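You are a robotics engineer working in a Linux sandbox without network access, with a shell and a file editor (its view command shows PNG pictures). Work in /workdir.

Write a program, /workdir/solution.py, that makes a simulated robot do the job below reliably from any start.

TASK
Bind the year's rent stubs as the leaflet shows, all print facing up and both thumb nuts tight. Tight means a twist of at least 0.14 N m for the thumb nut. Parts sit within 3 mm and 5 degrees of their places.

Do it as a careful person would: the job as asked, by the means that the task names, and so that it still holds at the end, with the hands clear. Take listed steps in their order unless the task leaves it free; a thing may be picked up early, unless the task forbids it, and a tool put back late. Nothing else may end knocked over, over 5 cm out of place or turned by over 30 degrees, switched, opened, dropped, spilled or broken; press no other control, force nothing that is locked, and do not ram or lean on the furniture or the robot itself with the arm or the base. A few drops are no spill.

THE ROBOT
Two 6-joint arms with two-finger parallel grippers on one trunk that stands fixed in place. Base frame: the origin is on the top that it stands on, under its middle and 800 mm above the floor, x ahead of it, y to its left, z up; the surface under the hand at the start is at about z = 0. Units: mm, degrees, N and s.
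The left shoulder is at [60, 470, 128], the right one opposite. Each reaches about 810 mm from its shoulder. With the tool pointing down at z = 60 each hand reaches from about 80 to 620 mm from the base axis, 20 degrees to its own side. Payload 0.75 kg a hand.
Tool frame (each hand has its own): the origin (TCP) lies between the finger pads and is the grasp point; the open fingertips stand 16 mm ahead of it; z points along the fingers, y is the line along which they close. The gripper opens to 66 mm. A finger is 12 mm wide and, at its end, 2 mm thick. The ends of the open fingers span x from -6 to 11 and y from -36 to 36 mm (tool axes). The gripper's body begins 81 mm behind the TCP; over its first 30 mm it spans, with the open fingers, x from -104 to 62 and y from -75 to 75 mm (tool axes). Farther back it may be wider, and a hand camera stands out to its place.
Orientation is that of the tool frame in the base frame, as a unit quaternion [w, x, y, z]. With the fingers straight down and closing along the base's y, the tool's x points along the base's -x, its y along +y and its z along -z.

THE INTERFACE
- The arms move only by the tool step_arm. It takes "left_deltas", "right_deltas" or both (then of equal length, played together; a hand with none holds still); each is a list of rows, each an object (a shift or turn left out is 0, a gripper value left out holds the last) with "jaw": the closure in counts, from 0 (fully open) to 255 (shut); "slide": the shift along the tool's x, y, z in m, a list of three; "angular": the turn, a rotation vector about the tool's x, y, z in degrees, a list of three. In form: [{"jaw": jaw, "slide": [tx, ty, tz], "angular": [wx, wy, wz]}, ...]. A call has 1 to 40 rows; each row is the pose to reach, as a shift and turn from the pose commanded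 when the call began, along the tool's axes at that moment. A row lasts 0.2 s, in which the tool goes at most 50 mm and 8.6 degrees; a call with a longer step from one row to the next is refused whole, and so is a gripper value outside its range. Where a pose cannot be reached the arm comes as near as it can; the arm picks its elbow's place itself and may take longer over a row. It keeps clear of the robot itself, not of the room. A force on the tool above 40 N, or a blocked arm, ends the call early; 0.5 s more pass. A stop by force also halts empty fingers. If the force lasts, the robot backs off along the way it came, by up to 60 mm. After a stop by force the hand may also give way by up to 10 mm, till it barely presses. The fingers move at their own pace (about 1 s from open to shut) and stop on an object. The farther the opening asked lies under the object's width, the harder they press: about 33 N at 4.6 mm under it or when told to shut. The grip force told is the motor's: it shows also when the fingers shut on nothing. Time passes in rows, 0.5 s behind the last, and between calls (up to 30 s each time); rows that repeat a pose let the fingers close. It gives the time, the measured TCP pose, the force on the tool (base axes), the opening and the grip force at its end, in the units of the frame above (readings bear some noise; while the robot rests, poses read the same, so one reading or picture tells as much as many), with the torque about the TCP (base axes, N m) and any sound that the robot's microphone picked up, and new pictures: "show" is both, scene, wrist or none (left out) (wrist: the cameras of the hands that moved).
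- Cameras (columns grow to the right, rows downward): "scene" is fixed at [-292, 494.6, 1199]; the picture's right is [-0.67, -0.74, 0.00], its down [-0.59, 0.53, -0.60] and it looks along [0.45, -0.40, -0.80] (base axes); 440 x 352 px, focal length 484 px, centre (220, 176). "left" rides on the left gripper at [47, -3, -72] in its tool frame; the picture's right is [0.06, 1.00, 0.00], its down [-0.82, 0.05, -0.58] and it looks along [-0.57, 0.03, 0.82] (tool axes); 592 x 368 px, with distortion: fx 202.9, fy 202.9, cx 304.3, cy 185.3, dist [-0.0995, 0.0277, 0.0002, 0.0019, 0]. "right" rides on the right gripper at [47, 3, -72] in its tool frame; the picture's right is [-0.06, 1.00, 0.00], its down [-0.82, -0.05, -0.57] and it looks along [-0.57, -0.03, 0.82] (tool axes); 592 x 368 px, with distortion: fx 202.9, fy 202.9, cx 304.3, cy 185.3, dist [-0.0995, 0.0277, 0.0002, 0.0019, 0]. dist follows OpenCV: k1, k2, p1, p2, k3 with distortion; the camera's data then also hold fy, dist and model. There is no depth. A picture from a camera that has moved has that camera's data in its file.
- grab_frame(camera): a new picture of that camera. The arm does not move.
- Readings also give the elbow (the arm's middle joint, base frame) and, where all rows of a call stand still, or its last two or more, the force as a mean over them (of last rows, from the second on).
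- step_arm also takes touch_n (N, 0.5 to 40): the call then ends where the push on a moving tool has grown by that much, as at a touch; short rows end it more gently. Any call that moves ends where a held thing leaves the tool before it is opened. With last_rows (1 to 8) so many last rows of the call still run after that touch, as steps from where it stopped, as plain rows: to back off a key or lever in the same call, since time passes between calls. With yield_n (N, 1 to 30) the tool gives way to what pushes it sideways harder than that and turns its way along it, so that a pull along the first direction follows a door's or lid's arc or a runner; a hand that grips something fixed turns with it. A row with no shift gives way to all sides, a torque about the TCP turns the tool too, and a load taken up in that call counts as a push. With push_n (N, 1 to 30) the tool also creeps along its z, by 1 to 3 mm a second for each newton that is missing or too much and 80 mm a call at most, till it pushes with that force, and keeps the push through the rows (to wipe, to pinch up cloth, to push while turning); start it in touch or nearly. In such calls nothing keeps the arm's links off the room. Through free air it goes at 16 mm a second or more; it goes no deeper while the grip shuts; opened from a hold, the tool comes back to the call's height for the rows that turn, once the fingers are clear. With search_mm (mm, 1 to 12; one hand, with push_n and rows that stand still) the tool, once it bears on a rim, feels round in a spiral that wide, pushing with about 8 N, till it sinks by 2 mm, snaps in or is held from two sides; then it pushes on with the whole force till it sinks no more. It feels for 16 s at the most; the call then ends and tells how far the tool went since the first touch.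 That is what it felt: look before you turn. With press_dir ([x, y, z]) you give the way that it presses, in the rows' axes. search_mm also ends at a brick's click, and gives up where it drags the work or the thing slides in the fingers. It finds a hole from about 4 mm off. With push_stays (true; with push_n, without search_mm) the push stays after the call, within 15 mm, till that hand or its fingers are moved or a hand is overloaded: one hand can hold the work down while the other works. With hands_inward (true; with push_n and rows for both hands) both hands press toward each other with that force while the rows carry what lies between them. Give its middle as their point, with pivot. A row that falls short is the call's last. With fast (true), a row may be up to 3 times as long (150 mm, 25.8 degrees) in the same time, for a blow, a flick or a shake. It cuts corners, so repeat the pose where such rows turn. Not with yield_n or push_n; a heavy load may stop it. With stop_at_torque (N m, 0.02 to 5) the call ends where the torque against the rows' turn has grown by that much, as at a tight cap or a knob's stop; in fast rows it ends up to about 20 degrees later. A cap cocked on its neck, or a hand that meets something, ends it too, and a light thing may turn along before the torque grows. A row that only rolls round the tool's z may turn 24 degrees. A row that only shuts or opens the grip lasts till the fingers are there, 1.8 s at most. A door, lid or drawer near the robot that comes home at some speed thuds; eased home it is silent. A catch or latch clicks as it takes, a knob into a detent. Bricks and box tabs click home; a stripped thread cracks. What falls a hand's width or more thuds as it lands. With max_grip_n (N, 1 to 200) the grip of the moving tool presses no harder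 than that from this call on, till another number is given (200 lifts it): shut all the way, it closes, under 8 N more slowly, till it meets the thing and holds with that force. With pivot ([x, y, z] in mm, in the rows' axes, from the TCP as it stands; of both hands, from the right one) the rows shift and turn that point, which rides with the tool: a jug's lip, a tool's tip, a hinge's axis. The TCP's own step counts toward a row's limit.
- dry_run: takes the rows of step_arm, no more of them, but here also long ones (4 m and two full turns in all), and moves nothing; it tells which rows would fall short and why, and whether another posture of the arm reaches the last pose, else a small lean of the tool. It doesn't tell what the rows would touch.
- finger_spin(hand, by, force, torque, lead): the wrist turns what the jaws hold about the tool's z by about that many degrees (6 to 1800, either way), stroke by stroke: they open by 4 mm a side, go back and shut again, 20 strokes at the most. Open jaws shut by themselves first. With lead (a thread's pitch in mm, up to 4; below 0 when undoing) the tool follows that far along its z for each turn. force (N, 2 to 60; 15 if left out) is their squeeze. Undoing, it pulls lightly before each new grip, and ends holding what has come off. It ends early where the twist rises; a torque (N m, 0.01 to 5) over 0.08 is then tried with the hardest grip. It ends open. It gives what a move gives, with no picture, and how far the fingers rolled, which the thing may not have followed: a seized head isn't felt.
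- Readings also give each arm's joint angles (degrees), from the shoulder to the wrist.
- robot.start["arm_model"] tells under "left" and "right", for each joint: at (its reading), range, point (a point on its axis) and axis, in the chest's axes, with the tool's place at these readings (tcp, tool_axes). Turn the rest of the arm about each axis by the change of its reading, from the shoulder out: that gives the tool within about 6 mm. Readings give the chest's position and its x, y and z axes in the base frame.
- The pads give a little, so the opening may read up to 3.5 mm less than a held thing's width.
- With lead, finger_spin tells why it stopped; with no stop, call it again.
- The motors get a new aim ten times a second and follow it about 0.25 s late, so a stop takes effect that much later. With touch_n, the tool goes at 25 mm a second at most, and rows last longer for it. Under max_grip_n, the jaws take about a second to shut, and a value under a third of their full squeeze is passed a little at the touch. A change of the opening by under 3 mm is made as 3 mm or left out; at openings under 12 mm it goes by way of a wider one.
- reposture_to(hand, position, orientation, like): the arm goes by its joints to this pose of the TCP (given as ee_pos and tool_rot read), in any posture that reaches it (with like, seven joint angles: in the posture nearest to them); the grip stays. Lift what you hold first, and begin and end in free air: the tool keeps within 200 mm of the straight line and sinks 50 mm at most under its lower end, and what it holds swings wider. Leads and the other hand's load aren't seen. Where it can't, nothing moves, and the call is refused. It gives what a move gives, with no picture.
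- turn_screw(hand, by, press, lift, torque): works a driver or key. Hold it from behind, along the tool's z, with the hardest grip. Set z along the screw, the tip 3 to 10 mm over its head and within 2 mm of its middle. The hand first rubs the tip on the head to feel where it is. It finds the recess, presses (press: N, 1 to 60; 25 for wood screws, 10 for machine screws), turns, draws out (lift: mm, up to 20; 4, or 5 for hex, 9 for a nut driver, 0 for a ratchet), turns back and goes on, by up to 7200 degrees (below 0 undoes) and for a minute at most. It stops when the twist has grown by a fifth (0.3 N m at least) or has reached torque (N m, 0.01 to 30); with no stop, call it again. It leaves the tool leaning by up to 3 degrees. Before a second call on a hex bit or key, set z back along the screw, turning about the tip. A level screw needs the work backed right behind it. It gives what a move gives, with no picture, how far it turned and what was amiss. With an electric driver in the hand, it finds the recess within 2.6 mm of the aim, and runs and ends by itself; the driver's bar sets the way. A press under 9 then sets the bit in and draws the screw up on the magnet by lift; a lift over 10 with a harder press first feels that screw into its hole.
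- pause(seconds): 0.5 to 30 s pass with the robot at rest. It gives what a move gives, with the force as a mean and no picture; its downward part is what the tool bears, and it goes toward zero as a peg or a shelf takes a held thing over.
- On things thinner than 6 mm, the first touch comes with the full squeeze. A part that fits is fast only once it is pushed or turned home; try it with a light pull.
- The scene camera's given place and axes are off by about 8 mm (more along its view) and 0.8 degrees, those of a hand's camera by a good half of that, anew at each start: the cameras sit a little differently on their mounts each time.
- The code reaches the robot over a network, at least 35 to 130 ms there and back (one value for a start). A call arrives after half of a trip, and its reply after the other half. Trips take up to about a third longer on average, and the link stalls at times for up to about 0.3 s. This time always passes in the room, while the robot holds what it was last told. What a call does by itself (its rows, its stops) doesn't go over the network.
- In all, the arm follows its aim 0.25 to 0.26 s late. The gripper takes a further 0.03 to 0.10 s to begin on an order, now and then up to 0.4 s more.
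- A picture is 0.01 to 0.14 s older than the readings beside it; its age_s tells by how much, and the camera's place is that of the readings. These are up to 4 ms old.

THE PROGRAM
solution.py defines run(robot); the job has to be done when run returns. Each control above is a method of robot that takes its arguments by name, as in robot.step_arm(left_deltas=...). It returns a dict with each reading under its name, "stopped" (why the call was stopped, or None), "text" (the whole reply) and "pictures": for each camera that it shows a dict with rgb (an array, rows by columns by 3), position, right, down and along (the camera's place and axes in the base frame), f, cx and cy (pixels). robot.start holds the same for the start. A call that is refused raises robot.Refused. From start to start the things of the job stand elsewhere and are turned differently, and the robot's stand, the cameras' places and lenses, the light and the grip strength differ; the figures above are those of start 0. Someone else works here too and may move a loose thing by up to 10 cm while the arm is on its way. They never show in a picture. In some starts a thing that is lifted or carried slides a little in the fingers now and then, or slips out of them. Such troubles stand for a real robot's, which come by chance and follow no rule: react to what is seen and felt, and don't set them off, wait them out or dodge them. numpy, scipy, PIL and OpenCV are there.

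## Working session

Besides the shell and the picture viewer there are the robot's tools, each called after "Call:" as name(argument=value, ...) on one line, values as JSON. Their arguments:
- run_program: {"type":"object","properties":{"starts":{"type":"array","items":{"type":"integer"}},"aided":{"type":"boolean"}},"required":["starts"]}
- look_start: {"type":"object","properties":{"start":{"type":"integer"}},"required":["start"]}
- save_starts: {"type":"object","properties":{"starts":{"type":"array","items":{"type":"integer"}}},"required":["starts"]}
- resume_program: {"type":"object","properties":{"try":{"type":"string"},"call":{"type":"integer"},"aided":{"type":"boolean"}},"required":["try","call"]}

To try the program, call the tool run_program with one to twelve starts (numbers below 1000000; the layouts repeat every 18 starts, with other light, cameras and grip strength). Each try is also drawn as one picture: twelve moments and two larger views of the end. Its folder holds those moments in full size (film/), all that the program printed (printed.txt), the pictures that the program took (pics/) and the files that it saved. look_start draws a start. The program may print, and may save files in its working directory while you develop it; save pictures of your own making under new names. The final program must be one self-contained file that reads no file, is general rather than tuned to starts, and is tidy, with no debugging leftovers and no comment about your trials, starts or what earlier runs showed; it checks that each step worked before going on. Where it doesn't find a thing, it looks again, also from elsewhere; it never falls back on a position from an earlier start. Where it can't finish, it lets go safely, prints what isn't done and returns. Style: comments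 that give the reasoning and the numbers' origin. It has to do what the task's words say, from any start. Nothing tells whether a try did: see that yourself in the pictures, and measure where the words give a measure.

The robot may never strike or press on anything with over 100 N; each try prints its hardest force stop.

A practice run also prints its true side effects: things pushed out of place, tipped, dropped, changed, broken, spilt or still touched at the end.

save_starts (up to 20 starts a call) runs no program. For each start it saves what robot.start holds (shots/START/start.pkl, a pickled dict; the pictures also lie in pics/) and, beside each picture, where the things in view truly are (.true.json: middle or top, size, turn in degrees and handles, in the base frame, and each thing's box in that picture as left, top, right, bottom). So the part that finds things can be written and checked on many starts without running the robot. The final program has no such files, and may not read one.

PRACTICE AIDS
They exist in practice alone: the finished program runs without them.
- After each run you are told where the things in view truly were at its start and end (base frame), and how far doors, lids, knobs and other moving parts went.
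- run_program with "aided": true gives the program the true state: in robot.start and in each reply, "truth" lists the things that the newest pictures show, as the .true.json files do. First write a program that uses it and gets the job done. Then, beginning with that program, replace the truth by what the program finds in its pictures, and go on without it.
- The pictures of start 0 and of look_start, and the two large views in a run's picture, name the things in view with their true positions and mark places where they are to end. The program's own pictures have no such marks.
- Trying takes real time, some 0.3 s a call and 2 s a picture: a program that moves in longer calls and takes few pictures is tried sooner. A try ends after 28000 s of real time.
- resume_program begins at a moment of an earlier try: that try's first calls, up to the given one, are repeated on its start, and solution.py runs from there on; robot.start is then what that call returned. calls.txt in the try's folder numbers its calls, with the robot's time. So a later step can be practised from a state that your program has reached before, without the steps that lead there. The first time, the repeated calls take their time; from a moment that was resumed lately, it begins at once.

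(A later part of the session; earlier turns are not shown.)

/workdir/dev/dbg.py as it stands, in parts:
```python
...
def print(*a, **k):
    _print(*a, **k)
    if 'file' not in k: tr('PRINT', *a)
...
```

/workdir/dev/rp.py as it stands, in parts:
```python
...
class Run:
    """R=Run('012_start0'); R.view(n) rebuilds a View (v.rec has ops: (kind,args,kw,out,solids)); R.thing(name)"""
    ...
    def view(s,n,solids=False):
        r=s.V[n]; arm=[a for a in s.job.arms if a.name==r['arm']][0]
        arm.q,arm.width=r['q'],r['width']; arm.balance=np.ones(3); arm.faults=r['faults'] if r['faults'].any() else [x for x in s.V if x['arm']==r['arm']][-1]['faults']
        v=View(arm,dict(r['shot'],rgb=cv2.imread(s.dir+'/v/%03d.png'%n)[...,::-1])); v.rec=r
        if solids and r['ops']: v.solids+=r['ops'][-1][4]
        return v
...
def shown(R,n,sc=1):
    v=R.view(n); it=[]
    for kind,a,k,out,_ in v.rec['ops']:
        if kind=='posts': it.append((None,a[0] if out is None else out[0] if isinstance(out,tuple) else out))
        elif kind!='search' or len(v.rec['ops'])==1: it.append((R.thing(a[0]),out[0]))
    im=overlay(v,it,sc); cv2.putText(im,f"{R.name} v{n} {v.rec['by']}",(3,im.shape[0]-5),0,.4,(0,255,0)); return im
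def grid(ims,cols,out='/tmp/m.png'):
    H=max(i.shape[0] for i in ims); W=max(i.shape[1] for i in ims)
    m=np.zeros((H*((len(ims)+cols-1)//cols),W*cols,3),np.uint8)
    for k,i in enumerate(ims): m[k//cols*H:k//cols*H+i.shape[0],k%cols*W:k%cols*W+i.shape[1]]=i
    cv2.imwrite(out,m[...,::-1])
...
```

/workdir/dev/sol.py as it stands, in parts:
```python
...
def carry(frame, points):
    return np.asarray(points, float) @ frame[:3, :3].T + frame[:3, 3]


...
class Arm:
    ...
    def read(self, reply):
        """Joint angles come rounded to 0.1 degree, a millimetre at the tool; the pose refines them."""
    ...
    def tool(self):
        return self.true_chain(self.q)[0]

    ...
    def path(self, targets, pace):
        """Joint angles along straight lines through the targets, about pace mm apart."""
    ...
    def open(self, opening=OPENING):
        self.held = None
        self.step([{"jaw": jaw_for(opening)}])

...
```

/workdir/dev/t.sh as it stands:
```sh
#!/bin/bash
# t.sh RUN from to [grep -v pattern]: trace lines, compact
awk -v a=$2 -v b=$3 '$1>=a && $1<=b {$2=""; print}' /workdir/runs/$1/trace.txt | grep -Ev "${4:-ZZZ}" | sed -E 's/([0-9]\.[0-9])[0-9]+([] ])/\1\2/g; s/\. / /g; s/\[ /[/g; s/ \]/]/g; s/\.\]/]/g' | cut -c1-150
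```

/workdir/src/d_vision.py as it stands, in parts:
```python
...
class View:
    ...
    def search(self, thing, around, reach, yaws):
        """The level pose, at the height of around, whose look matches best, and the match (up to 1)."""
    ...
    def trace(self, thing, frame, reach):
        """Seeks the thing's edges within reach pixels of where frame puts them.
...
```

```bash
cd /workdir && cat > /tmp/gt.py <<'E'
import sys,glob,re,pickle; sys.path.insert(0,'dev')
from rp import *
for d in sorted(glob.glob('runs/03[1-47]_*')):
    try: L,V,S=pickle.load(open(d+'/log.pkl','rb'))
    except Exception as e: continue
    t=open(d+'/trace.txt').read(); o=[]
    for n,r in enumerate(V):
        if r['held'] and 'nut' not in r['held'] and 'engage' in r['by']:
            s=re.search(r' %d +\S+ SUNK .* (\S+)'%r['call'],t); g=r['grip']; tilt=np.degrees(np.arccos(min(1,-g[2,2])))
            if tilt>6: o.append('%s v%d (%.0f,%.0f) x%.0f S%s;'%(r['held'][:2]+r['held'].split()[-1][:2],n,np.degrees(g[0,2]),np.degrees(g[1,2]),g[0,3],s and s.group(1)))
    print(d[5:],*o[:14])
E
python /tmp/gt.py; dev/t.sh 037_start22 98 190 "search|move" | head -70
```

```text
031_start1
031_start2
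031_start3
031_start5
031_start6 clba v128 (10,0) x1 S5.1;
031_start9
032_start10
032_start11
032_start7
032_start8
033_start12
033_start15
034_start12
034_start15
037_start18
037_start22 pidi v46 (10,-2) x-11 S-6.5; pidi v48 (15,4) x-10 S-8.8; pidi v52 (35,7) x-4 S-12.8;
037_start26
037_start28
037_start30 clba v87 (-7,0) x-25 S1.9; clba v88 (-8,1) x-24 S7.5;
037_start33
037_start34
037_start35
98  == add ['pink divider']
98  == take ['right', 'pink divider']
100  SPOT v32 pink divider True [401.1 -265.4 17.5] yaw -80 tilt [0 0] share 1.00
100  CHOICE 0 0 0 0.0 0.0 [-0 0 0]
105  shut 51.4 10.2
107  v33 fit pink divider z 47.8 d [0.2 0.0 0.1 0.2 0 0.0] share 1.00
107  == thread ['right', 'pink divider', <itertools.cycle object at 0x7ff2c0b103c0>]
108  TEXT step_arm stopped in row 11 (right hand): the held thing left the tool; the commanded pose is now the measured one
109  == find ['right', 'pink divider']
113  == take ['right', 'pink divider']
115  SPOT v35 pink divider True [291.6 -169.3 18.7] yaw -55 tilt [0 -1] share 0.95
115  CHOICE 0 0 0 0.7 2.0 [0 0 0]
115  CHOICE 12 0 0 0.3 1.6 [0 0 0]
115  CHOICE 12 0 -10 0.3 1.6 [18.8 -23.3 0]
115  CHOICE 12 0 -20 0.3 1.6 [17.9 -24.0 0]
115  CHOICE 24 0 0 0.0 0.5 [13.6 -19.7 0]
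115  == shift ['right', 'pink divider']
119  shut 47.9 10.6
122  SPOT v36 pink divider True [296.5 -170.9 18.6] yaw -56 tilt [0 -0] share 0.88
122  CHOICE 0 0 0 0.2 1.1 [-0 0 0]
126  shut 44.4 0.5
129  SPOT v37 pink divider True [292.3 -167.4 19.3] yaw -49 tilt [3 4] share 0.94
129  CHOICE 0 0 0 0.0 0.2 [-0 -0 0]
136  shut 47.9 6.4
139  SPOT v38 pink divider True [291.2 -165.8 19.4] yaw -51 tilt [3 3] share 0.81
139  CHOICE 0 0 -10 0.0 0.3 [10.0 -28.2 0]
139  CHOICE 0 0 -10 0.0 0.2 [-23.4 18.7 0]
139  == shift ['right', 'pink divider']
147  shut 53.9 11.2
151  SPOT v39 pink divider True [268.0 -147.4 19.1] yaw -47 tilt [-0 -0] share 0.93
151  CHOICE 0 0 0 0.1 0.5 [0 -0 0]
151  CHOICE 12 0 0 0.0 0.2 [0 -0 0]
155  shut 51.8 11.0
157  v40 fit pink divider z 50.0 d [0.3 0.0 0.5 -1.9 0.6 0.1] share 0.72
157  == thread ['right', 'pink divider', <itertools.cycle object at 0x7ff2c0b103c0>]
159  v41 fit pink divider z 101.4 d [0.0 0.0 0.0 -0.2 0 0.0] share 0.83
159  v41 posts [0.9 -2.0 0.5] [0.4 0.7]
162  v42 fit pink divider z 76.5 d [-0.0 0.0 0.7 0.4 3.1 -0.0] share 0.87
162  SUNK pink divider -2.4
165  v43 fit pink divider z 104.9 d [0.0 0.0 0.5 -0.7 1.1 0.0] share 0.80
165  v43 posts [-0.2 -0.3 0.2] [0.4 0.6]
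169  v44 fit pink divider z 75.8 d [0.0 0.0 0.9 0.0 4.1 -0] share 0.90
169  v44 fit pink divider z 76.4 d [2.7 0.3 1.5 -2.2 4.5 0.0] share 0.79
169  SUNK pink divider -2.5
172  v45 fit pink divider z 103.7 d [0.0 -0.0 0.4 0.0 1.0 0.0] share 0.81
172  v45 posts [-1.2 -0.1 0.0] [0.4 0.7]
176  v46 fit pink divider z 78.7 d [0.3 -0.0 3.7 4.5 3.5 -0.0] share 0.89
176  v46 fit pink divider z 78.8 d [0.3 -0.1 3.8 5.2 3.6 -0.0] share 0.92
176  SUNK pink divider -6.5
179  v47 fit pink divider z 108.0 d [0 -0.0 0.9 1.2 0.9 0.0] share 0.81
179  v47 posts [0.8 -0.1 0.4] [0.4 0.7]
184  v48 fit pink divider z 73.0 d [0.5 -0.0 0.9 1.9 8.1 -0.3] share 0.46
184  v48 fit pink divider z 75.7 d [1.8 0.7 3.6 2.4 12.9 -2.0] share 0.93
184  SUNK pink divider -8.8
186  TEXT step_arm right hand out of reach, approached as far as the arm can: row 1 (row 1: joint 5 at its end (1 is at the shoulder); short by 9.0 mm
187  v49 fit pink divider z 86.2 d [1.9 0.5 1.3 0.7 8.1 -1.4] share 0.56
187  v49 fit pink divider z 87.4 d [2.6 1.0 2.6 -0 10.1 -2.1] share 0.93
187  v49 posts None [0 0]
187  == find ['right', 'pink stub block']
188  TEXT step_arm right hand out of reach, approached as far as the arm can: row 4 (row 4: joint 5 at its end (1 is at the shoulder); short by 5.0 mm
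190  TEXT step_arm heard: thud
```

```bash
cd /workdir && python - <<'E'
import sys; sys.path.insert(0,'dev')
from rp import *
R=Run('037_start22')
grid([shown(R,n)[0:300,120:490] for n in (35,36,37,38,39,40)],3)
E
```

```text
(no output)
```

View /tmp/m.png

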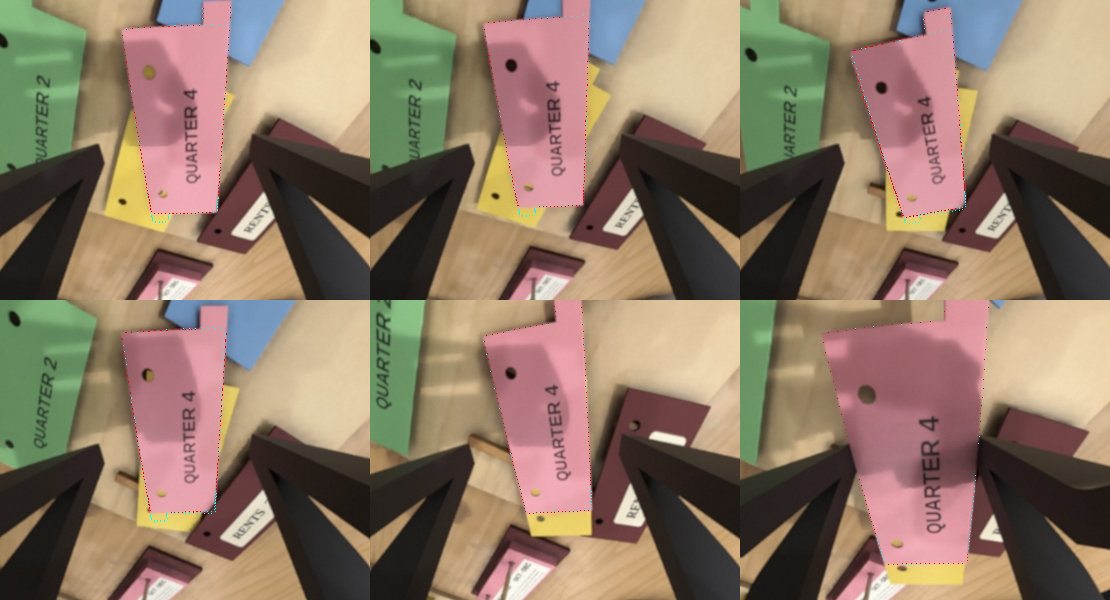

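```bash
cd /workdir && dev/t.sh 037_start22 115 150 "search|CHOICE" | head -70; grep -h "shut" runs/03[1-47]_*/trace.txt | awk '$4>40{printf "%d\n",$4}' | sort -n | uniq -c | tr '\n' ' '
```

```text
115  SPOT v35 pink divider True [291.6 -169.3 18.7] yaw -55 tilt [0 -1] share 0.95
115  == shift ['right', 'pink divider']
117  move r [305 -189 40] err [0.9 0.4 -1.0 0.1 -0.0 -0.0] F [-0.2, 1.2, 3.1] w 61.9
118  move r [305 -189 30] err [-0.0 0.1 -0.7 0.1 -0.1 0.0] F [1.6, 0.9, 2.7] w 61.9
119  shut 47.9 10.6
121  move r [297 -175 75] err [1.2 -0.8 0.2 0.2 -0.2 0.0] F [2.0, 0.6, 2.0] w 65.8
122  SPOT v36 pink divider True [296.5 -170.9 18.6] yaw -56 tilt [0 -0] share 0.88
124  move r [297 -171 40] err [-0.4 0.1 -0.4 0.0 0.0 -0.1] F [1.0, 1.2, 2.9] w 61.9
125  move r [297 -171 30] err [0.3 -0.4 -0.0 0.1 -0.1 0.3] F [-0.2, 2.2, 3.9] w 61.9
126  shut 44.4 0.5
128  move r [301 -177 75] err [0.3 -0.5 -0.1 0.1 -0.0 -0.0] F [-0.1, 1.4, 3.0] w 66.1
129  SPOT v37 pink divider True [292.3 -167.4 19.3] yaw -49 tilt [3 4] share 0.94
131  move r [291 -168 40] err [0.5 0.3 -0.5 0.0 0.1 -0.3] F [0.8, 1.0, 2.5] w 61.9
132  move r [291 -168 36] err [0.2 0.2 -1.0 0.0 0.1 0.2] F [0.9, -0.8, 2.9] w 61.9
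133  move r [291 -168 34] err [-0.1 -0.0 -1.4 0 0.2 0.2] F [0.2, -1.2, 2.9] w 61.9
134  move r [291 -168 32] err [0.1 0.4 -0.8 0.0 0.1 0.2] F [1.0, 0.1, 2.5] w 61.9
135  move r [292 -168 30] err [0.1 1 -0.9 0.1 0.1 0.3] F [0.8, -0.4, 2.9] w 61.9
136  shut 47.9 6.4
138  move r [293 -174 75] err [0.6 -0.1 -0.9 0 0.2 0.1] F [0.7, -0.2, 2.4] w 66.1
139  SPOT v38 pink divider True [291.2 -165.8 19.4] yaw -51 tilt [3 3] share 0.81
139  == shift ['right', 'pink divider']
142  move r [288 -164 41] err [-0.5 0.5 -0.3 -0.0 0.2 0.2] F [0.6, 2.6, 2.1] w 61.9
143  move r [288 -164 36] err [-0.8 0.1 0.1 -0.0 0.2 0.0] F [0.3, 1.5, 3.1] w 61.9
144  move r [289 -164 34] err [-0.5 1.0 -1.0 0 0.2 -0.0] F [0.5, 0.8, 3.5] w 61.9
145  move r [289 -164 32] err [-0.3 0.6 -0.2 0.1 -0.0 -0.1] F [3.8, 6.1, -0.4] w 61.9
146  move r [289 -164 30] err [-0.7 0.2 -0.4 -0.1 0.0 0.1] F [-0.3, 0.2, 1.4] w 61.9
147  shut 53.9 11.2
148  move r [265 -145 30] err [-0.5 1.0 1.4 0.2 -0.2 0.1] F [-1.1, -1.3, 3.6] w 52.1
150  move r [269 -153 76] err [-0.4 -0.9 -0.3 0.1 -0.1 -0.2] F [0.4, 1.2, 3.7] w 66.1
      3 44       1 45       1 46       2 47       1 49       2 50     238 51       1 53       1 58 
```

```bash
cd /workdir && cat > dev/hold.py <<'E'
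import sys,glob,re; sys.path.insert(0,'dev')
from rp import *
# per tighten: nut position at each look and the holder's fingertip, in the binder frame at the start
for run in sys.argv[1:]:
    R=Run(run); B=None
    for n,r in enumerate(R.V):
        if 'hold_down' in r['by']: B=None; helper=R.view(n).arm; B=R.V[n+1]['back'] if n+1<len(R.V) else None; N=None; print('\n',run[4:],helper.name[0],end=' ')
        if 'grip_nut' in r['by'] and B is not None:
            f=r['ops'][-1][3]; p=carry(inv(B),f[0][:3,3]); N=p if N is None else N
            c=r['call']; helper.read(R.L[c-1][2]); h=carry(inv(B)@helper.tool,(0,0,16))
            print('n(%.0f,%.0f) h(%.0f,%.0f,%.0f) F%.0f|'%(*(p-N)[:2],*h,helper.push),end='')
E
python dev/hold.py 037_start{18,28,30,33,34,35} 031_start{1,2,3}
```

```text
 start18 l n(0,0) h(-67,24,4) F13|n(2,-1) h(-65,24,4) F9|n(2,-1) h(-64,24,3) F10|n(2,-2) h(-64,23,3) F10|n(2,-3) h(-64,24,4) F10|n(3,-4) h(-63,23,4) F9|n(3,-5) h(-63,23,3) F10|
 start18 r n(0,0) h(66,23,2) F13|n(-1,0) h(65,23,2) F13|n(-2,1) h(64,23,2) F12|n(-3,1) h(63,23,2) F12|n(-3,1) h(63,23,2) F12|n(-3,1) h(63,22,2) F11|n(-3,1) h(63,22,2) F13|
 start18 l n(0,0) h(-67,24,3) F10|
 start28 l n(0,0) h(-65,23,1) F8|n(1,0) h(-65,22,1) F8|n(1,0) h(-65,22,1) F8|n(1,0) h(-65,22,1) F8|n(1,0) h(-65,22,1) F8|n(1,-1) h(-64,22,1) F9|n(1,-1) h(-64,22,1) F8|
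 start28 r n(0,0) h(66,23,1) F10|n(-0,-0) h(65,24,1) F10|n(-1,-1) h(65,24,1) F9|n(-2,-2) h(63,23,1) F9|n(-2,-2) h(63,23,1) F9|n(-2,-2) h(63,23,1) F9|n(-1,-2) h(63,23,1) F10|n(-3,-1) h(63,23,1) F9|
 start28 l n(0,0) h(-67,22,0) F8|
 start30 l n(0,0) h(-65,25,4) F14|n(1,-0) h(-64,25,4) F12|n(1,-1) h(-63,24,4) F11|n(2,-1) h(-63,24,4) F11|n(2,-2) h(-63,24,4) F11|n(2,-2) h(-62,24,4) F10|n(2,-3) h(-62,24,4) F10|
 start30 r n(0,0) h(68,24,1) F8|n(-2,0) h(67,24,1) F8|n(-2,0) h(66,23,1) F6|n(-3,0) h(66,23,2) F7|n(-3,-0) h(66,23,2) F7|n(-3,-0) h(65,23,2) F7|n(-3,-1) h(65,23,1) F7|n(-3,1) h(65,23,1) F7|
 start30 l n(0,0) h(-66,23,4) F13|
 start33 l n(0,0) h(-66,25,3) F12|n(1,0) h(-65,25,3) F11|n(1,0) h(-65,25,3) F11|n(1,-0) h(-65,24,3) F10|n(2,-1) h(-65,24,3) F10|n(2,-4) h(-64,24,3) F10|n(2,-6) h(-64,23,3) F11|
 start33 r n(0,0) h(66,23,2) F11|n(-1,1) h(65,23,2) F11|n(-1,1) h(65,23,2) F10|n(-2,1) h(64,23,2) F10|n(-2,1) h(64,23,2) F10|n(-2,1) h(64,23,2) F10|n(-2,1) h(64,23,2) F9|
 start33 r 
 start33 r 
 start33 r 
 start33 r 
 start34 l n(0,0) h(-66,23,2) F9|n(1,0) h(-65,23,3) F10|n(1,0) h(-65,23,2) F8|n(1,-1) h(-65,23,2) F8|n(2,-3) h(-64,23,2) F9|n(2,-2) h(-64,23,2) F9|n(1,-4) h(-64,23,2) F8|
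 start34 r n(0,0) h(67,24,1) F11|n(-1,0) h(66,24,1) F11|n(-2,0) h(65,24,1) F9|n(-2,1) h(65,24,1) F10|n(-3,0) h(65,24,1) F10|n(-3,-0) h(65,23,1) F10|n(-3,0) h(64,23,1) F9|n(-3,0) h(64,23,1) F9|
 start34 l n(0,0) h(-66,23,2) F13|
 start35 l n(0,0) h(-67,23,3) F11|n(0,1) h(-66,24,3) F11|n(2,2) h(-65,24,3) F12|n(2,0) h(-64,23,3) F11|n(2,-0) h(-64,23,3) F11|n(3,-0) h(-64,23,3) F10|n(2,-2) h(-64,23,3) F10|
 start35 r n(0,0) h(67,23,1) F11|n(-1,-0) h(67,23,2) F11|n(-2,-0) h(65,22,1) F10|n(-3,0) h(64,22,1) F9|n(-3,-0) h(64,22,2) F9|n(-3,-1) h(64,22,2) F10|n(-3,-2) h(64,22,1) F9|n(-3,-1) h(64,21,1) F9|
 start35 l n(0,0) h(-67,23,3) F15|
 start1 l n(0,0) h(-67,23,3) F15|n(1,0) h(-65,23,3) F12|n(2,-1) h(-65,23,3) F12|n(2,-2) h(-64,23,3) F11|n(2,-2) h(-64,23,3) F11|n(3,-5) h(-63,22,3) F12|n(2,-6) h(-63,22,3) F12|n(3,-10) h(-63,22,3) F11|
 start1 r n(0,0) h(67,23,1) F9|n(-0,-0) h(67,23,1) F9|n(-1,-0) h(66,23,1) F9|n(-1,-1) h(66,22,1) F9|n(-2,-2) h(65,22,1) F9|n(-2,-3) h(64,21,1) F9|n(-3,-4) h(64,21,1) F8|n(-2,-3) h(64,20,1) F9|
 start1 l n(0,0) h(-67,24,3) F14|
 start2 l n(0,0) h(-67,24,2) F12|n(1,0) h(-65,24,2) F10|n(2,-1) h(-64,24,2) F8|n(2,-3) h(-64,24,2) F8|n(2,-3) h(-64,23,2) F9|n(2,-3) h(-64,23,2) F8|n(2,-4) h(-64,23,2) F10|n(2,-8) h(-63,23,2) F9|
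 start2 r n(0,0) h(66,23,1) F8|n(-1,0) h(66,23,1) F7|n(-2,0) h(65,23,1) F6|n(-2,-0) h(65,22,1) F8|n(-2,-1) h(65,22,1) F7|n(-3,-1) h(65,22,1) F7|n(-4,-1) h(65,21,1) F8|n(-6,1) h(65,21,1) F8|
 start2 l n(0,0) h(-67,23,2) F10|
 start3 l n(0,0) h(-66,23,2) F11|n(4,-7) h(-65,22,2) F11|n(4,-7) h(-65,22,2) F10|n(4,-7) h(-64,22,2) F10|n(4,-8) h(-64,22,2) F9|n(4,-8) h(-64,22,2) F10|n(4,-9) h(-64,22,2) F10|n(4,-12) h(-64,22,2) F10|
 start3 r n(0,0) h(67,23,0) F8|n(-1,-1) h(66,23,0) F6|n(-3,-1) h(64,23,0) F7|n(-3,-1) h(65,22,0) F6|n(-3,-2) h(64,22,0) F7|n(-3,-3) h(64,22,0) F7|n(-4,-2) h(64,22,0) F7|n(-6,-0) h(64,21,0) F8|
 start3 l n(0,0) h(-66,23,2) F11|
 start3 l n(0,0) h(-67,24,2) F11|
```

```bash
cd /workdir && dev/t.sh 037_start33 590 632 "search|CHOICE" | head -70; python - <<'E'
import sys; sys.path.insert(0,'dev')
from rp import *
R=Run('037_start33'); n=[n for n,r in enumerate(R.V) if 'hold_down' in r['by']][1]; helper=R.view(n).arm; B=R.V[n+1]['back']
for c in range(600,626):
    if 'right_force' in R.L[c][2]:
        helper.read(R.L[c][2]); print(c,R.L[c][0],carry(inv(B)@helper.tool,(0,0,16)),inv(B)[:3,:3]@R.L[c][2]['right_force'],inv(B)[:3,:3]@R.L[c][2]['left_force'])
E
```

```text
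590  roll -63 -> 63.9 twist 0.0 push -0.6 w 19.5 [211.4 29.1 84.5]
591  roll 39 -> -38.1 twist 0.0 push -5.2 w 19.5 [210.9 28.8 84.5]
592  roll 149 -> -148.3 twist 0.1 push -1.4 w 19.5 [210.9 29.3 84.4]
593  STROKE False [-0.0 0.0 -0.0 0 -0.0 0.0] fric 0.089
594  roll -165 -> 164.2 twist -0.0 push -1.9 w 40.5 [210.4 29.8 91.1]
595  v143 fit left thumb nut z 77.2 d [-0.1 -0.0 -0 0 0 0] share 1.00
596  move l [211 29 84] err [0.1 -0.2 -0.8 -0.1 -0.0 0.2] F [0.6, -1.6, 2.8] w 40.5
597  shut 19.5 27.3
598  roll -60 -> 60.8 twist 0.1 push -1.7 w 19.5 [211.8 31.5 79.5]
601  move l [220 300 180] err [1.2 -0.9 2.5 -0.3 -0.2 -0.0] F [3.2, -5.0, 1.3] w 39.6
602  move r [287 -133 119] err [1.1 -0.4 -1.2 -0.2 0.0 -0.1] F [-0.1, 0.8, -4.8] w 0.0
603  move r [220 -300 180] err [0.0 0.9 1.4 0.5 -0.0 -0.2] F [4.7, 3.6, 1.8] w 0.0
603  == hold_down ['right']
604  move r [214 -13 115] err [-2.3 -2.8 -4.0 -0.7 0.0 -0.0] F [-3.0, -8.6, -1.2] w 66.0
605  v144 fit label z 59.4 d [0 0 0 0 0 0] share 0.00
605  v144 fit clamp bar z 63.4 d [0 0 0 0 0 0] share 0.00
605  == find ['right', 'cover']
606  move r [179 -14 220] err [-0.6 0.6 -0.3 -0.0 0.1 0.1] F [-2.0, -10.5, -3.9] w 66.0
608  move r [176 70 115] err [-0.1 0.5 2.6 0.3 -0.0 -0.1] F [3.4, 13.3, 2.7] w 66.0
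609  v146 fit label z 59.4 d [-1.4 -1.1 0 0 0 -0.4] share 0.96
609  v146 fit clamp bar z 63.4 d [0 -0 0 -0 0 0] share 0.00
610  move r [322 71 119] err [-34.4 -87.1 -24.8 -0.9 -4 4.1] F [-4.2, -6.1, 0.8] w 0.0
611  move r [257 57 26] err [-10.2 -30.7 1.1 0.5 -2.3 1.1] F [-4.6, -6.6, 1.0] w 0.0
612  move r [257 57 26] err [-10.3 -33.1 0.7 0.1 -1.8 1] F [-5.8, -10.8, 0.8] w 0.0
613  move r [257 57 26] err [-11.9 -33.1 -5.0 -0.3 -1.8 0.9] F [-4.9, -7.9, 0.3] w 0.0
614  move r [257 57 26] err [-12.3 -33.8 -7.3 -0.6 -1.5 0.7] F [-2.6, -2.9, -1.0] w 0.0
615  move r [257 57 26] err [-12.4 -34.6 -10.0 -0.6 -1.4 1.1] F [2.6, 5.5, -0.9] w 0.0
616  move r [254 57 16] err [-9.8 -30.9 0.3 1.0 -2.2 -0.4] F [8.2, 11.2, 10.5] w 0.0
617  move r [322 71 119] err [-38.5 -92.3 -38.2 -1.7 -3.9 3.9] F [9.9, 16.5, 0.3] w 0.0
618  move r [184 86 115] err [-2.6 1.5 0.9 -0.0 0.1 -0.1] F [1.8, 5.7, 1.0] w 66.0
619  v147 fit label z 59.4 d [-2.8 -0.1 0 0 0 0.1] share 0.96
619  v147 fit clamp bar z 63.4 d [-0 0.1 -0 0 -0 -0] share 0.13
620  move r [321 71 119] err [-35.9 -82.3 -44.7 0.2 -4.7 0.7] F [9.3, 15.9, 0.9] w 0.0
621  move r [257 57 26] err [-9.5 -30.5 -1.6 0.3 -1.7 0.9] F [-3.5, -6.4, 1.4] w 0.0
622  move r [257 57 26] err [-9.6 -31.4 -1.9 0.2 -1.9 0.7] F [-4.4, -10.5, 0.5] w 0.0
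623  move r [257 57 26] err [-11.7 -32.8 -3.9 0.0 -1.6 1.0] F [-6.3, -11.6, 1.5] w 0.0
624  move r [257 57 26] err [-13.3 -35.4 -8.5 -0.8 -1.2 0.9] F [-0.3, 0.1, -0.1] w 0.0
625  move r [257 57 26] err [-13.6 -34.8 -10.7 -0.3 -1.1 1.0] F [7.9, 15.4, 0.5] w 0.0
626  move r [253 56 16] err [-6.8 -26.9 0.3 1.0 -1.6 -0.2] F [-3.0, -12.5, 8.4] w 0.0
627  move r [321 71 119] err [-35.9 -89.0 -37.3 -2.7 -3.5 3.7] F [-2.3, -0.5, -3.0] w 0.0
628  move r [183 86 115] err [-3.2 -1.2 -7.8 -1.7 0.5 0.2] F [5.2, 25.9, 8.8] w 66.0
629  v148 fit label z 59.4 d [-2.8 -0.1 -0 0 -0 -0.1] share 0.94
629  v148 fit clamp bar z 63.4 d [-0 0.2 -0 0 0 -0] share 0.17
630  TEXT step_arm right hand out of reach, approached as far as the arm can: row 2 (row 2: joint 3 at its end (1 is at the shoulder); short by 9.0 mm
630  move r [321 70 119] err [-140.1 4.8 -5.2 30.5 -17.8 84.0] F [5.3, 23.6, 6.8] w 0.0 STOPPED
631  TEXT step_arm stopped in row 15 (right hand): the force on the tool passed its limit at 40 N (the readings are from after the stop); the commande
631  move r [256 57 26] err [-36.0 -2.7 49.5 19.1 -9.4 30.6] F [2.4, 6.6, 7.0] w 0.0 STOPPED
632  TEXT step_arm right hand out of reach, approached as far as the arm can: row 1 (row 1: joint 2, 3 at its end (1 is at the shoulder); short by 10.
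632  move r [256 57 26] err [-36.1 -2.9 49.5 18.9 -9.4 30.6] F [-2.9, -5.5, 1.0] w 0.0 STOPPED
600 step_arm [64.8  19.17 -3.43] [-0.29  0.13  2.8 ] [ 3.47 -1.7   0.6 ]
601 step_arm [64.8  19.17 -3.43] [-0.93  0.88  3.  ] [5.25 2.76 1.3 ]
602 step_arm [117.65  72.15  99.15] [-0.81 -0.03 -4.8 ] [5.08 1.87 1.6 ]
603 step_arm [283.43  -3.14 159.5 ] [-3.19  4.99  1.8 ] [5.13 2.47 1.5 ]
604 step_arm [ 0.56 12.99 88.94] [ 8.31 -3.72 -1.2 ] [5.1  2.17 0.9 ]
606 step_arm [ -4.78 -20.01 197.68] [10.29 -2.89 -3.9 ] [4.49 2.02 1.2 ]
608 step_arm [-88.87 -15.38  95.61] [-12.96   4.52   2.7 ] [4.79 0.89 1.5 ]
610 step_arm [ 9.76 79.66 74.99] [ 5.72 -4.71  0.8 ] [4.29 2.04 1.3 ]
611 step_arm [-37.49  42.58   8.2 ] [ 6.18 -5.15  1.  ] [4.47 1.82 2.  ]
612 step_arm [-35.05  42.2    7.85] [10.26 -6.7   0.8 ] [4.51 2.22 1.9 ]
613 step_arm [-35.08  40.55   2.04] [ 7.45 -5.56  0.3 ] [4.75 2.7  1.7 ]
614 step_arm [-34.38  40.03  -0.22] [ 2.67 -2.84 -1.  ] [4.36 1.63 3.  ]
615 step_arm [-33.53  39.85  -2.82] [-5.26  3.06 -0.9 ] [4.86 2.8  1.7 ]
616 step_arm [-37.16  39.48  -3.54] [-10.46   9.13  10.5 ] [4.98 1.88 0.8 ]
617 step_arm [14.84 75.07 61.59] [-15.59  11.27   0.3 ] [5.64 2.53 1.  ]
618 step_arm [-105.39   -8.84   93.93] [-5.53  2.28  1.  ] [4.73 1.3  2.  ]
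620 step_arm [ 4.14 78.34 54.88] [-15.05  10.62   0.9 ] [4.57 1.82 1.9 ]
621 step_arm [-37.44  42.86   5.52] [ 6.08 -4.03  1.4 ] [4.3  2.14 1.6 ]
622 step_arm [-36.49  42.71   5.16] [10.09 -5.28  0.5 ] [4.99 1.98 2.2 ]
623 step_arm [-35.17  40.43   3.18] [11.02 -7.27  1.5 ] [4.72 2.41 1.2 ]
624 step_arm [-32.58  38.52  -1.32] [-0.13 -0.29 -0.1 ] [5.5  2.14 1.1 ]
625 step_arm [-33.27  38.28  -3.49] [-14.67   9.19   0.5 ] [4.42 2.33 1.5 ]
```

```bash
cd /workdir && python - <<'E'
import sys; sys.path.insert(0,'dev')
from rp import *
R=Run('037_start33')
for c in range(596,601):
    r=R.L[c][2]; print(c,len(R.L[c][1].get('left_deltas',[])),r['text'].replace('\n',' | ')[:900]); print()
E
python dev/tw.py 037; cat dev/tw.py | head -30
```

```text
596 1 time_s: 932.5 | left_ee_pos: [210.4, 25.8, 82.0] | left_tool_rot: [-0.017, 0.717, -0.697, 0.008] | left_force: [0.6, -1.6, 2.8] | left_ft_torque: [0.04, 0.09, 0.1] | left_width: 40.5 | left_finger_force: 0.1 | left_joint angles: [72.3, 25.6, 0.0, 82.1, -2.4, 72.4, 164.5] | left_elbow: [115.9, 294.9, 373.0] | right_ee_pos: [230.0, -85.2, 17.7] | right_tool_rot: [-0.223, -0.073, 0.951, 0.202] | right_force: [0.3, 0.0, 9.6] | right_ft_torque: [-0.04, 0.1, -0.01] | right_width: 0.0 | right_finger_force: 20.3 | right_joint angles: [50.3, 24.8, 0.0, 105.5, 42.1, 59.0, 16.2] | right_elbow: [175.0, -331.1, 375.0] | left joints allow a turn about the tool's z of: [340.0, -10.0] | chest position: [-0.0, 0.1, 128.1] | chest axes: [[1.0, 0.0, 0.0001], [0.0, 1.0, 0.0], [-0.0001, 0.0, 1.0]]

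597 2 time_s: 933.9 | left_ee_pos: [210.2, 28.3, 78.4] | left_tool_rot: [-0.022, 0.715, -0.698, 0.002] | left_force: [-2.7, 6.6, -0.3] | left_mean force: [-1.74, 4.64, 0.61] | left_ft_torque: [-0.14, -0.1, 0.11] | left_width: 19.5 | left_finger_force: 27.3 | left_joint angles: [72.2, 26.0, 0.0, 82.2, -2.4, 72.8, 164.3] | left_elbow: [117.1, 294.0, 370.9] | right_ee_pos: [229.9, -85.1, 17.7] | right_tool_rot: [-0.223, -0.073, 0.951, 0.202] | right_force: [0.3, 0.1, 9.1] | right_mean force: [0.1, -0.12, 9.02] | right_ft_torque: [-0.01, 0.13, -0.03] | right_width: 0.0 | right_finger_force: 19.7 | right_joint angles: [50.3, 24.8, 0.0, 105.5, 42.1, 59.0, 16.2] | right_elbow: [175.0, -331.1, 375.0] | left joints allow a turn about the tool's z of: [340.0, -10.0] | chest position: [-0.0, 0.1, 128.1] | chest axes: [[1.0, 0.0, 0.0001], [0.0, 1.0, 0.0], [-0.0001, 0.0, 1.0]]

598 6 time_s: 935.7 | left_ee_pos: [211.4, 28.4, 78.2] | left_tool_rot: [0.015, 0.103, 0.994, 0.016] | left_force: [-0.8, 1.1, -1.7] | left_ft_torque: [-0.21, -0.05, 0.17] | left_width: 19.5 | left_finger_force: 26.8 | left_joint angles: [72.0, 26.0, 0.0, 82.2, -2.3, 72.8, 60.8] | left_elbow: [117.1, 294.0, 370.9] | right_ee_pos: [226.6, -86.3, 12.1] | right_tool_rot: [-0.225, -0.077, 0.952, 0.195] | right_force: [0.2, 0.7, 3.0] | right_ft_torque: [-0.01, 0.13, -0.06] | right_width: 0.0 | right_finger_force: 20.0 | right_joint angles: [50.8, 25.4, 0.0, 105.7, 41.5, 58.8, 16.2] | right_elbow: [175.0, -329.1, 374.0] | left joints allow a turn about the tool's z of: [230.0, -110.0] | chest position: [-0.0, 0.1, 128.1] | chest axes: [[1.0, 0.0, 0.0], [0.0, 1.0, 0.0], [0.0, 0.0, 1.0]]

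599 4 time_s: 937.3 | left_ee_pos: [196.2, 21.1, 80.3] | left_tool_rot: [0.003, 0.561, 0.828, 0.008] | left_force: [-5.7, -7.5, 1.1] | left_ft_torque: [0.05, 0.13, 1.05] | left_width: 24.6 | left_finger_force: 27.2 | left_joint angles: [73.5, 26.0, 0.0, 81.9, -1.0, 72.5, 5.5] | left_elbow: [112.2, 293.0, 372.1] | right_ee_pos: [226.5, -86.3, 12.1] | right_tool_rot: [-0.225, -0.077, 0.952, 0.195] | right_force: [-0.1, 1.0, 2.6] | right_ft_torque: [-0.05, 0.12, -0.07] | right_width: 0.0 | right_finger_force: 20.1 | right_joint angles: [50.8, 25.4, 0.0, 105.7, 41.5, 58.8, 16.2] | right_elbow: [175.0, -329.1, 374.0] | left joints allow a turn about the tool's z of: [170.0, -170.0] | chest position: [-0.0, 0.1, 128.1] | chest axes: [[1.0, 0.0, 0.0], [0.0, 1.0, 0.0], [0.0, 0.0, 1.0]]

600 1 time_s: 938.3 | left_ee_pos: [201.5, 22.8, 80.1] | left_tool_rot: [0.006, 0.572, 0.82, 0.014] | left_force: [-1.4, -3.6, 0.6] | left_mean force: [-2.1, -5.95, 0.71] | left_ft_torque: [-0.12, 0.12, 0.14] | left_width: 40.2 | left_finger_force: 0.7 | left_joint angles: [73.2, 26.0, 0.0, 81.9, -1.8, 72.6, 3.8] | left_elbow: [114.1, 292.8, 372.0] | right_ee_pos: [226.6, -86.3, 12.1] | right_tool_rot: [-0.225, -0.077, 0.952, 0.195] | right_force: [0.1, 0.3, 2.8] | right_mean force: [0.07, 1.25, 2.93] | right_ft_torque: [-0.03, 0.12, -0.02] | right_width: 0.0 | right_finger_force: 19.9 | right_joint angles: [50.8, 25.4, 0.0, 105.7, 41.5, 58.8, 16.2] | right_elbow: [175.0, -329.1, 374.0] | left joints allow a turn about the tool's z of: [170.0, -170.0] | chest position: [-0.0, 0.1, 128.1] | chest axes: [[1.0, 0.0, 0.0], [0.0, 1.0, 0.0], [0.0, 0.0, 1.0]]

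import glob,re,sys,numpy as np,cv2
fs=sorted(glob.glob('/workdir/runs/%s*/trace.txt'%sys.argv[1])); cur=[]
for f in fs:
    seqs=[];ang=0;last=None
    for l in open(f):
        if '== tighten' in l:
            k=0 if 'right' in l else 1
            if len(seqs)<=k: seqs.append([])
            again=bool(seqs[k]); ang=seqs[k][-1][0] if again else 0
        m=re.search(r'roll (\S+) -> (\S+) twist (\S+) push (\S+) w (\S+)',l)
        if m:
            a,q,t,p,w=map(float,m.groups())
            if w<30: ang+=abs(q-last); seqs[k].append((ang,t,again))
            last=q
    for k,s in enumerate(seqs):
        s=np.array(s)
        if len(s)>12: s[:,1]-=s[:12,1].mean(); cur.append((f.split('/')[3][4:]+'RL'[k],s))
W,H=300,170; im=np.full((H*((len(cur)+3)//4),W*4,3),255,np.uint8)
for i,(n,s) in enumerate(cur):
    o=np.array([i%4*W,i//4*H]); P=lambda a,t:tuple((o+((a-1600)*.28+5,H-25-t*350)).astype(int).tolist())
    for t in (0,.14): cv2.line(im,P(1600,t),P(2600,t),(190,190,190))
    for a in range(1600,2601,200): cv2.line(im,P(a,-.02),P(a,.35),(225,225,225))
    for a,t,g in s:
        if a>1600: cv2.circle(im,P(a,t),2,(0,0,255) if g else (0,0,0),-1)
    cv2.putText(im,n+' %d'%s[-1,0],P(1610,.33),0,.45,(0,0,0))
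cv2.imwrite('/tmp/m.png',im)
```

View /tmp/m.png

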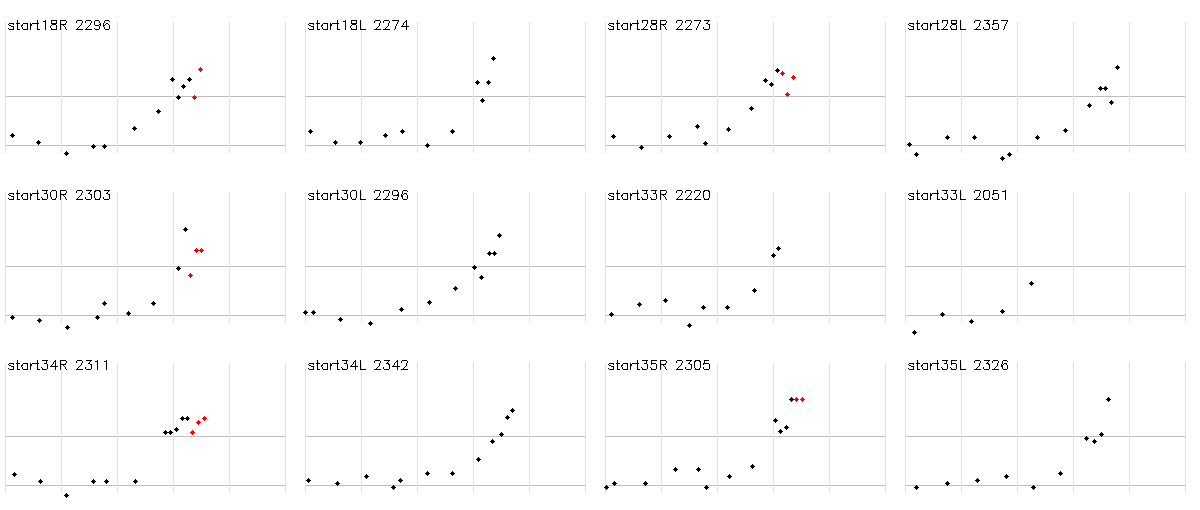

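```bash
cd /workdir && cat > dev/sink.py <<'E'
import sys,glob; sys.path.insert(0,'dev')
from rp import *
for d in sorted(glob.glob('runs/%s_*'%sys.argv[1])):
    R=Run(d[5:]); o=[]
    for n,r in enumerate(R.V):
        if 'grip_nut' in r['by']:
            arm=R.view(n).arm; c=r['call']+1; z=[]
            while 'max_grip_n' not in R.L[c][1]: c+=1
            k=c-1
            while k<len(R.L) and R.L[k][0]=='step_arm' and (k<=c or R.L[k][2][arm.name+'_width']<30):
                arm.read(R.L[k][2]); z.append(arm.tool[2,3]-r['ops'][-1][3][0][2,3]-7); k+=1
            o.append('%s%.1f>%.1f>%.1f'%(arm.name[0],z[0],z[1],min(z[2:],default=0)))
    print(d[5:],*o)
E
python dev/sink.py '03[17]'
```

```text
031_start1 r-0.0>-0.5>-1.2 r1.4>1.1>0.4 r-1.1>-1.5>-2.0 r-0.2>-0.5>-1.1 r0.4>-0.4>-1.0 r-0.3>-0.6>-1.1 r-0.5>-1.5>-2.0 r0.7>-0.1>-0.1 l-0.2>-0.8>-1.2 l-0.1>1.2>0.7 l0.1>-0.3>-0.6 l0.1>-0.0>-0.3 l0.7>-0.4>-0.8 l-0.4>-1.1>-1.8 l0.8>-0.0>-0.5 l-0.6>-1.4>-1.4 r-3.4>-3.3>-3.5
031_start2 r0.3>0.5>-0.5 r-1.3>-1.9>-2.4 r-0.7>-0.7>-0.8 r-0.1>-0.2>-0.7 r1.2>0.7>0.3 r1.0>-0.3>-0.9 r-0.2>-0.5>-1.1 r0.4>-0.6>-0.6 l0.2>0.2>-0.3 l0.9>0.0>-0.6 l0.4>-1.3>-1.7 l1.2>-1.5>-1.5 l-0.6>-0.9>-0.9 l0.0>-0.9>-1.5 l0.0>-3.4>-3.6 l-0.1>-2.0>-2.2 r-1.5>-1.5>-1.2
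031_start3 r1.0>0.6>0.2 r0.2>0.6>0.6 r-1.5>-1.5>-1.7 r-1.2>-1.2>-1.5 r0.9>0.8>0.7 r0.6>-0.4>-0.6 r0.8>-0.4>-0.6 r-0.1>-0.3>-0.5 l0.3>-0.9>-1.2 l0.2>-0.2>-0.6 l1.0>-0.3>-0.5 l0.3>-0.7>-0.8 l0.3>-0.1>-0.5 l0.0>-0.4>-0.9 l0.1>-0.8>-1.1 l0.0>-0.9>-1.1 r0.8>0.4>-0.4 r-0.3>0.7>0.7
031_start5 r-0.3>2.5>1.8 r0.8>0.5>0.0 r-0.9>-1.2>-1.5 r-1.1>-1.2>-1.5 r0.7>-0.9>-1.4 r0.0>-1.1>-1.7 r-0.3>-0.6>-1.1 r0.2>1.5>1.2 l0.9>0.1>-0.2 l-0.3>-0.2>-0.8 l0.8>-2.0>-2.6 l-0.9>-1.8>-2.0 l-0.1>-0.7>-1.0 l0.4>-0.6>-1.5 l0.4>-0.1>-0.3 l-1.3>-2.0>-2.4 l-0.5>-0.1>-0.0 r-0.9>-0.5>-0.6
031_start6
031_start9 r1.3>-2.2>-2.8 r-1.0>-1.1>-1.6 r1.0>-0.5>-1.0 r-0.6>-0.6>-1.2 r0.4>0.3>0.0 r-0.6>-2.1>-2.5 r0.6>-1.0>-1.5 r-0.7>-1.3>-1.4 l-1.4>-1.3>-1.8 l-0.9>-0.9>-1.4 l0.3>0.3>-0.4 l-0.2>-0.3>-0.8 l0.7>0.2>-0.2 l-0.1>-0.2>-0.6 l-1.1>-1.8>-2.0 l-0.7>-1.0>-0.9 r1.3>0.5>0.1
037_start18 r-2.0>-2.0>-2.3 r-0.3>-0.5>-0.9 r0.4>0.3>0.2 r-0.6>-0.8>-1.0 r1.0>0.6>0.1 r0.8>-0.2>-0.8 r-0.1>-0.6>-0.8 l-0.4>-0.8>-1.2 l-0.8>-0.8>-1.5 l-0.4>-0.4>-0.8 l-0.6>-0.8>-1.1 l-1.2>-1.5>-1.7 l1.0>-0.0>-0.5 l0.6>-0.7>-1.2 r0.1>-1.0>-1.0
037_start22
037_start26
037_start28 r-0.9>-0.9>-1.5 r0.6>-0.5>-0.7 r0.2>-1.0>-1.5 r1.1>0.6>0.4 r0.5>-0.7>-1.5 r-1.1>-1.3>-1.7 r-0.4>-0.7>-1.3 l0.3>-0.2>-0.4 l0.5>0.2>-0.5 l-0.1>-0.8>-1.6 l-0.2>0.1>-0.4 l-0.3>0.3>-0.3 l-0.4>-0.4>-1.0 l0.0>0.8>0.1 l-0.9>-0.5>-0.8 r1.3>0.6>0.1
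037_start30 r-0.7>-1.7>-2.2 r0.5>-0.3>-0.5 r-0.2>-1.4>-1.9 r1.2>0.3>-0.3 r-0.9>-0.3>-1.0 r-0.8>-0.9>-1.3 r0.5>-0.6>-0.7 l-0.5>-0.1>-0.6 l0.2>0.0>-0.5 l0.6>0.4>-0.2 l1.4>-0.4>-1.0 l-1.1>-2.0>-2.6 l-0.1>0.6>0.2 l0.9>0.5>0.2 l0.4>0.4>0.2 r-0.8>-0.5>-0.5
037_start33 r0.5>0.5>0.3 r0.8>0.3>-0.2 r-1.5>-2.1>-2.4 r0.5>-0.8>-1.0 r-0.9>-1.3>-1.7 r-0.4>-0.9>-1.4 r0.5>-0.8>-1.2 l1.3>1.3>0.6 l-0.9>-1.6>-2.1 l-0.3>-1.5>-1.8 l-0.3>-1.8>-2.2 l0.6>-1.0>-1.4 l0.0>-0.4>-0.5 l-0.9>-4.5>-4.7
037_start34 r-1.0>-1.1>-1.4 r1.1>-0.7>-1.3 r0.1>-0.5>-1.0 r-1.2>-1.1>-1.3 r0.5>0.4>-0.0 r-0.7>-1.2>-1.3 r0.2>0.3>-0.3 l0.0>0.0>-0.6 l-0.5>-0.5>-1.4 l0.2>-0.2>-1.0 l-0.3>-0.6>-1.1 l0.6>-1.0>-1.6 l-0.2>0.8>0.4 l0.4>-1.1>-1.4 l0.4>0.2>0.1 r-0.3>-0.5>-0.6
037_start35 r0.3>-0.8>-0.9 r0.6>0.3>-0.1 r-0.7>-1.1>-1.5 r-1.0>-1.1>-1.1 r0.2>-0.8>-1.5 r0.8>0.3>-0.3 r1.2>0.3>-0.2 l0.3>0.3>-0.4 l0.9>-0.9>-1.3 l-0.7>-1.1>-1.5 l0.5>0.1>-0.4 l-0.0>-1.6>-1.8 l-1.4>-2.9>-3.4 l-0.1>-0.5>-0.9 l-0.1>2.0>1.9 r-1.0>-0.6>-0.6
```

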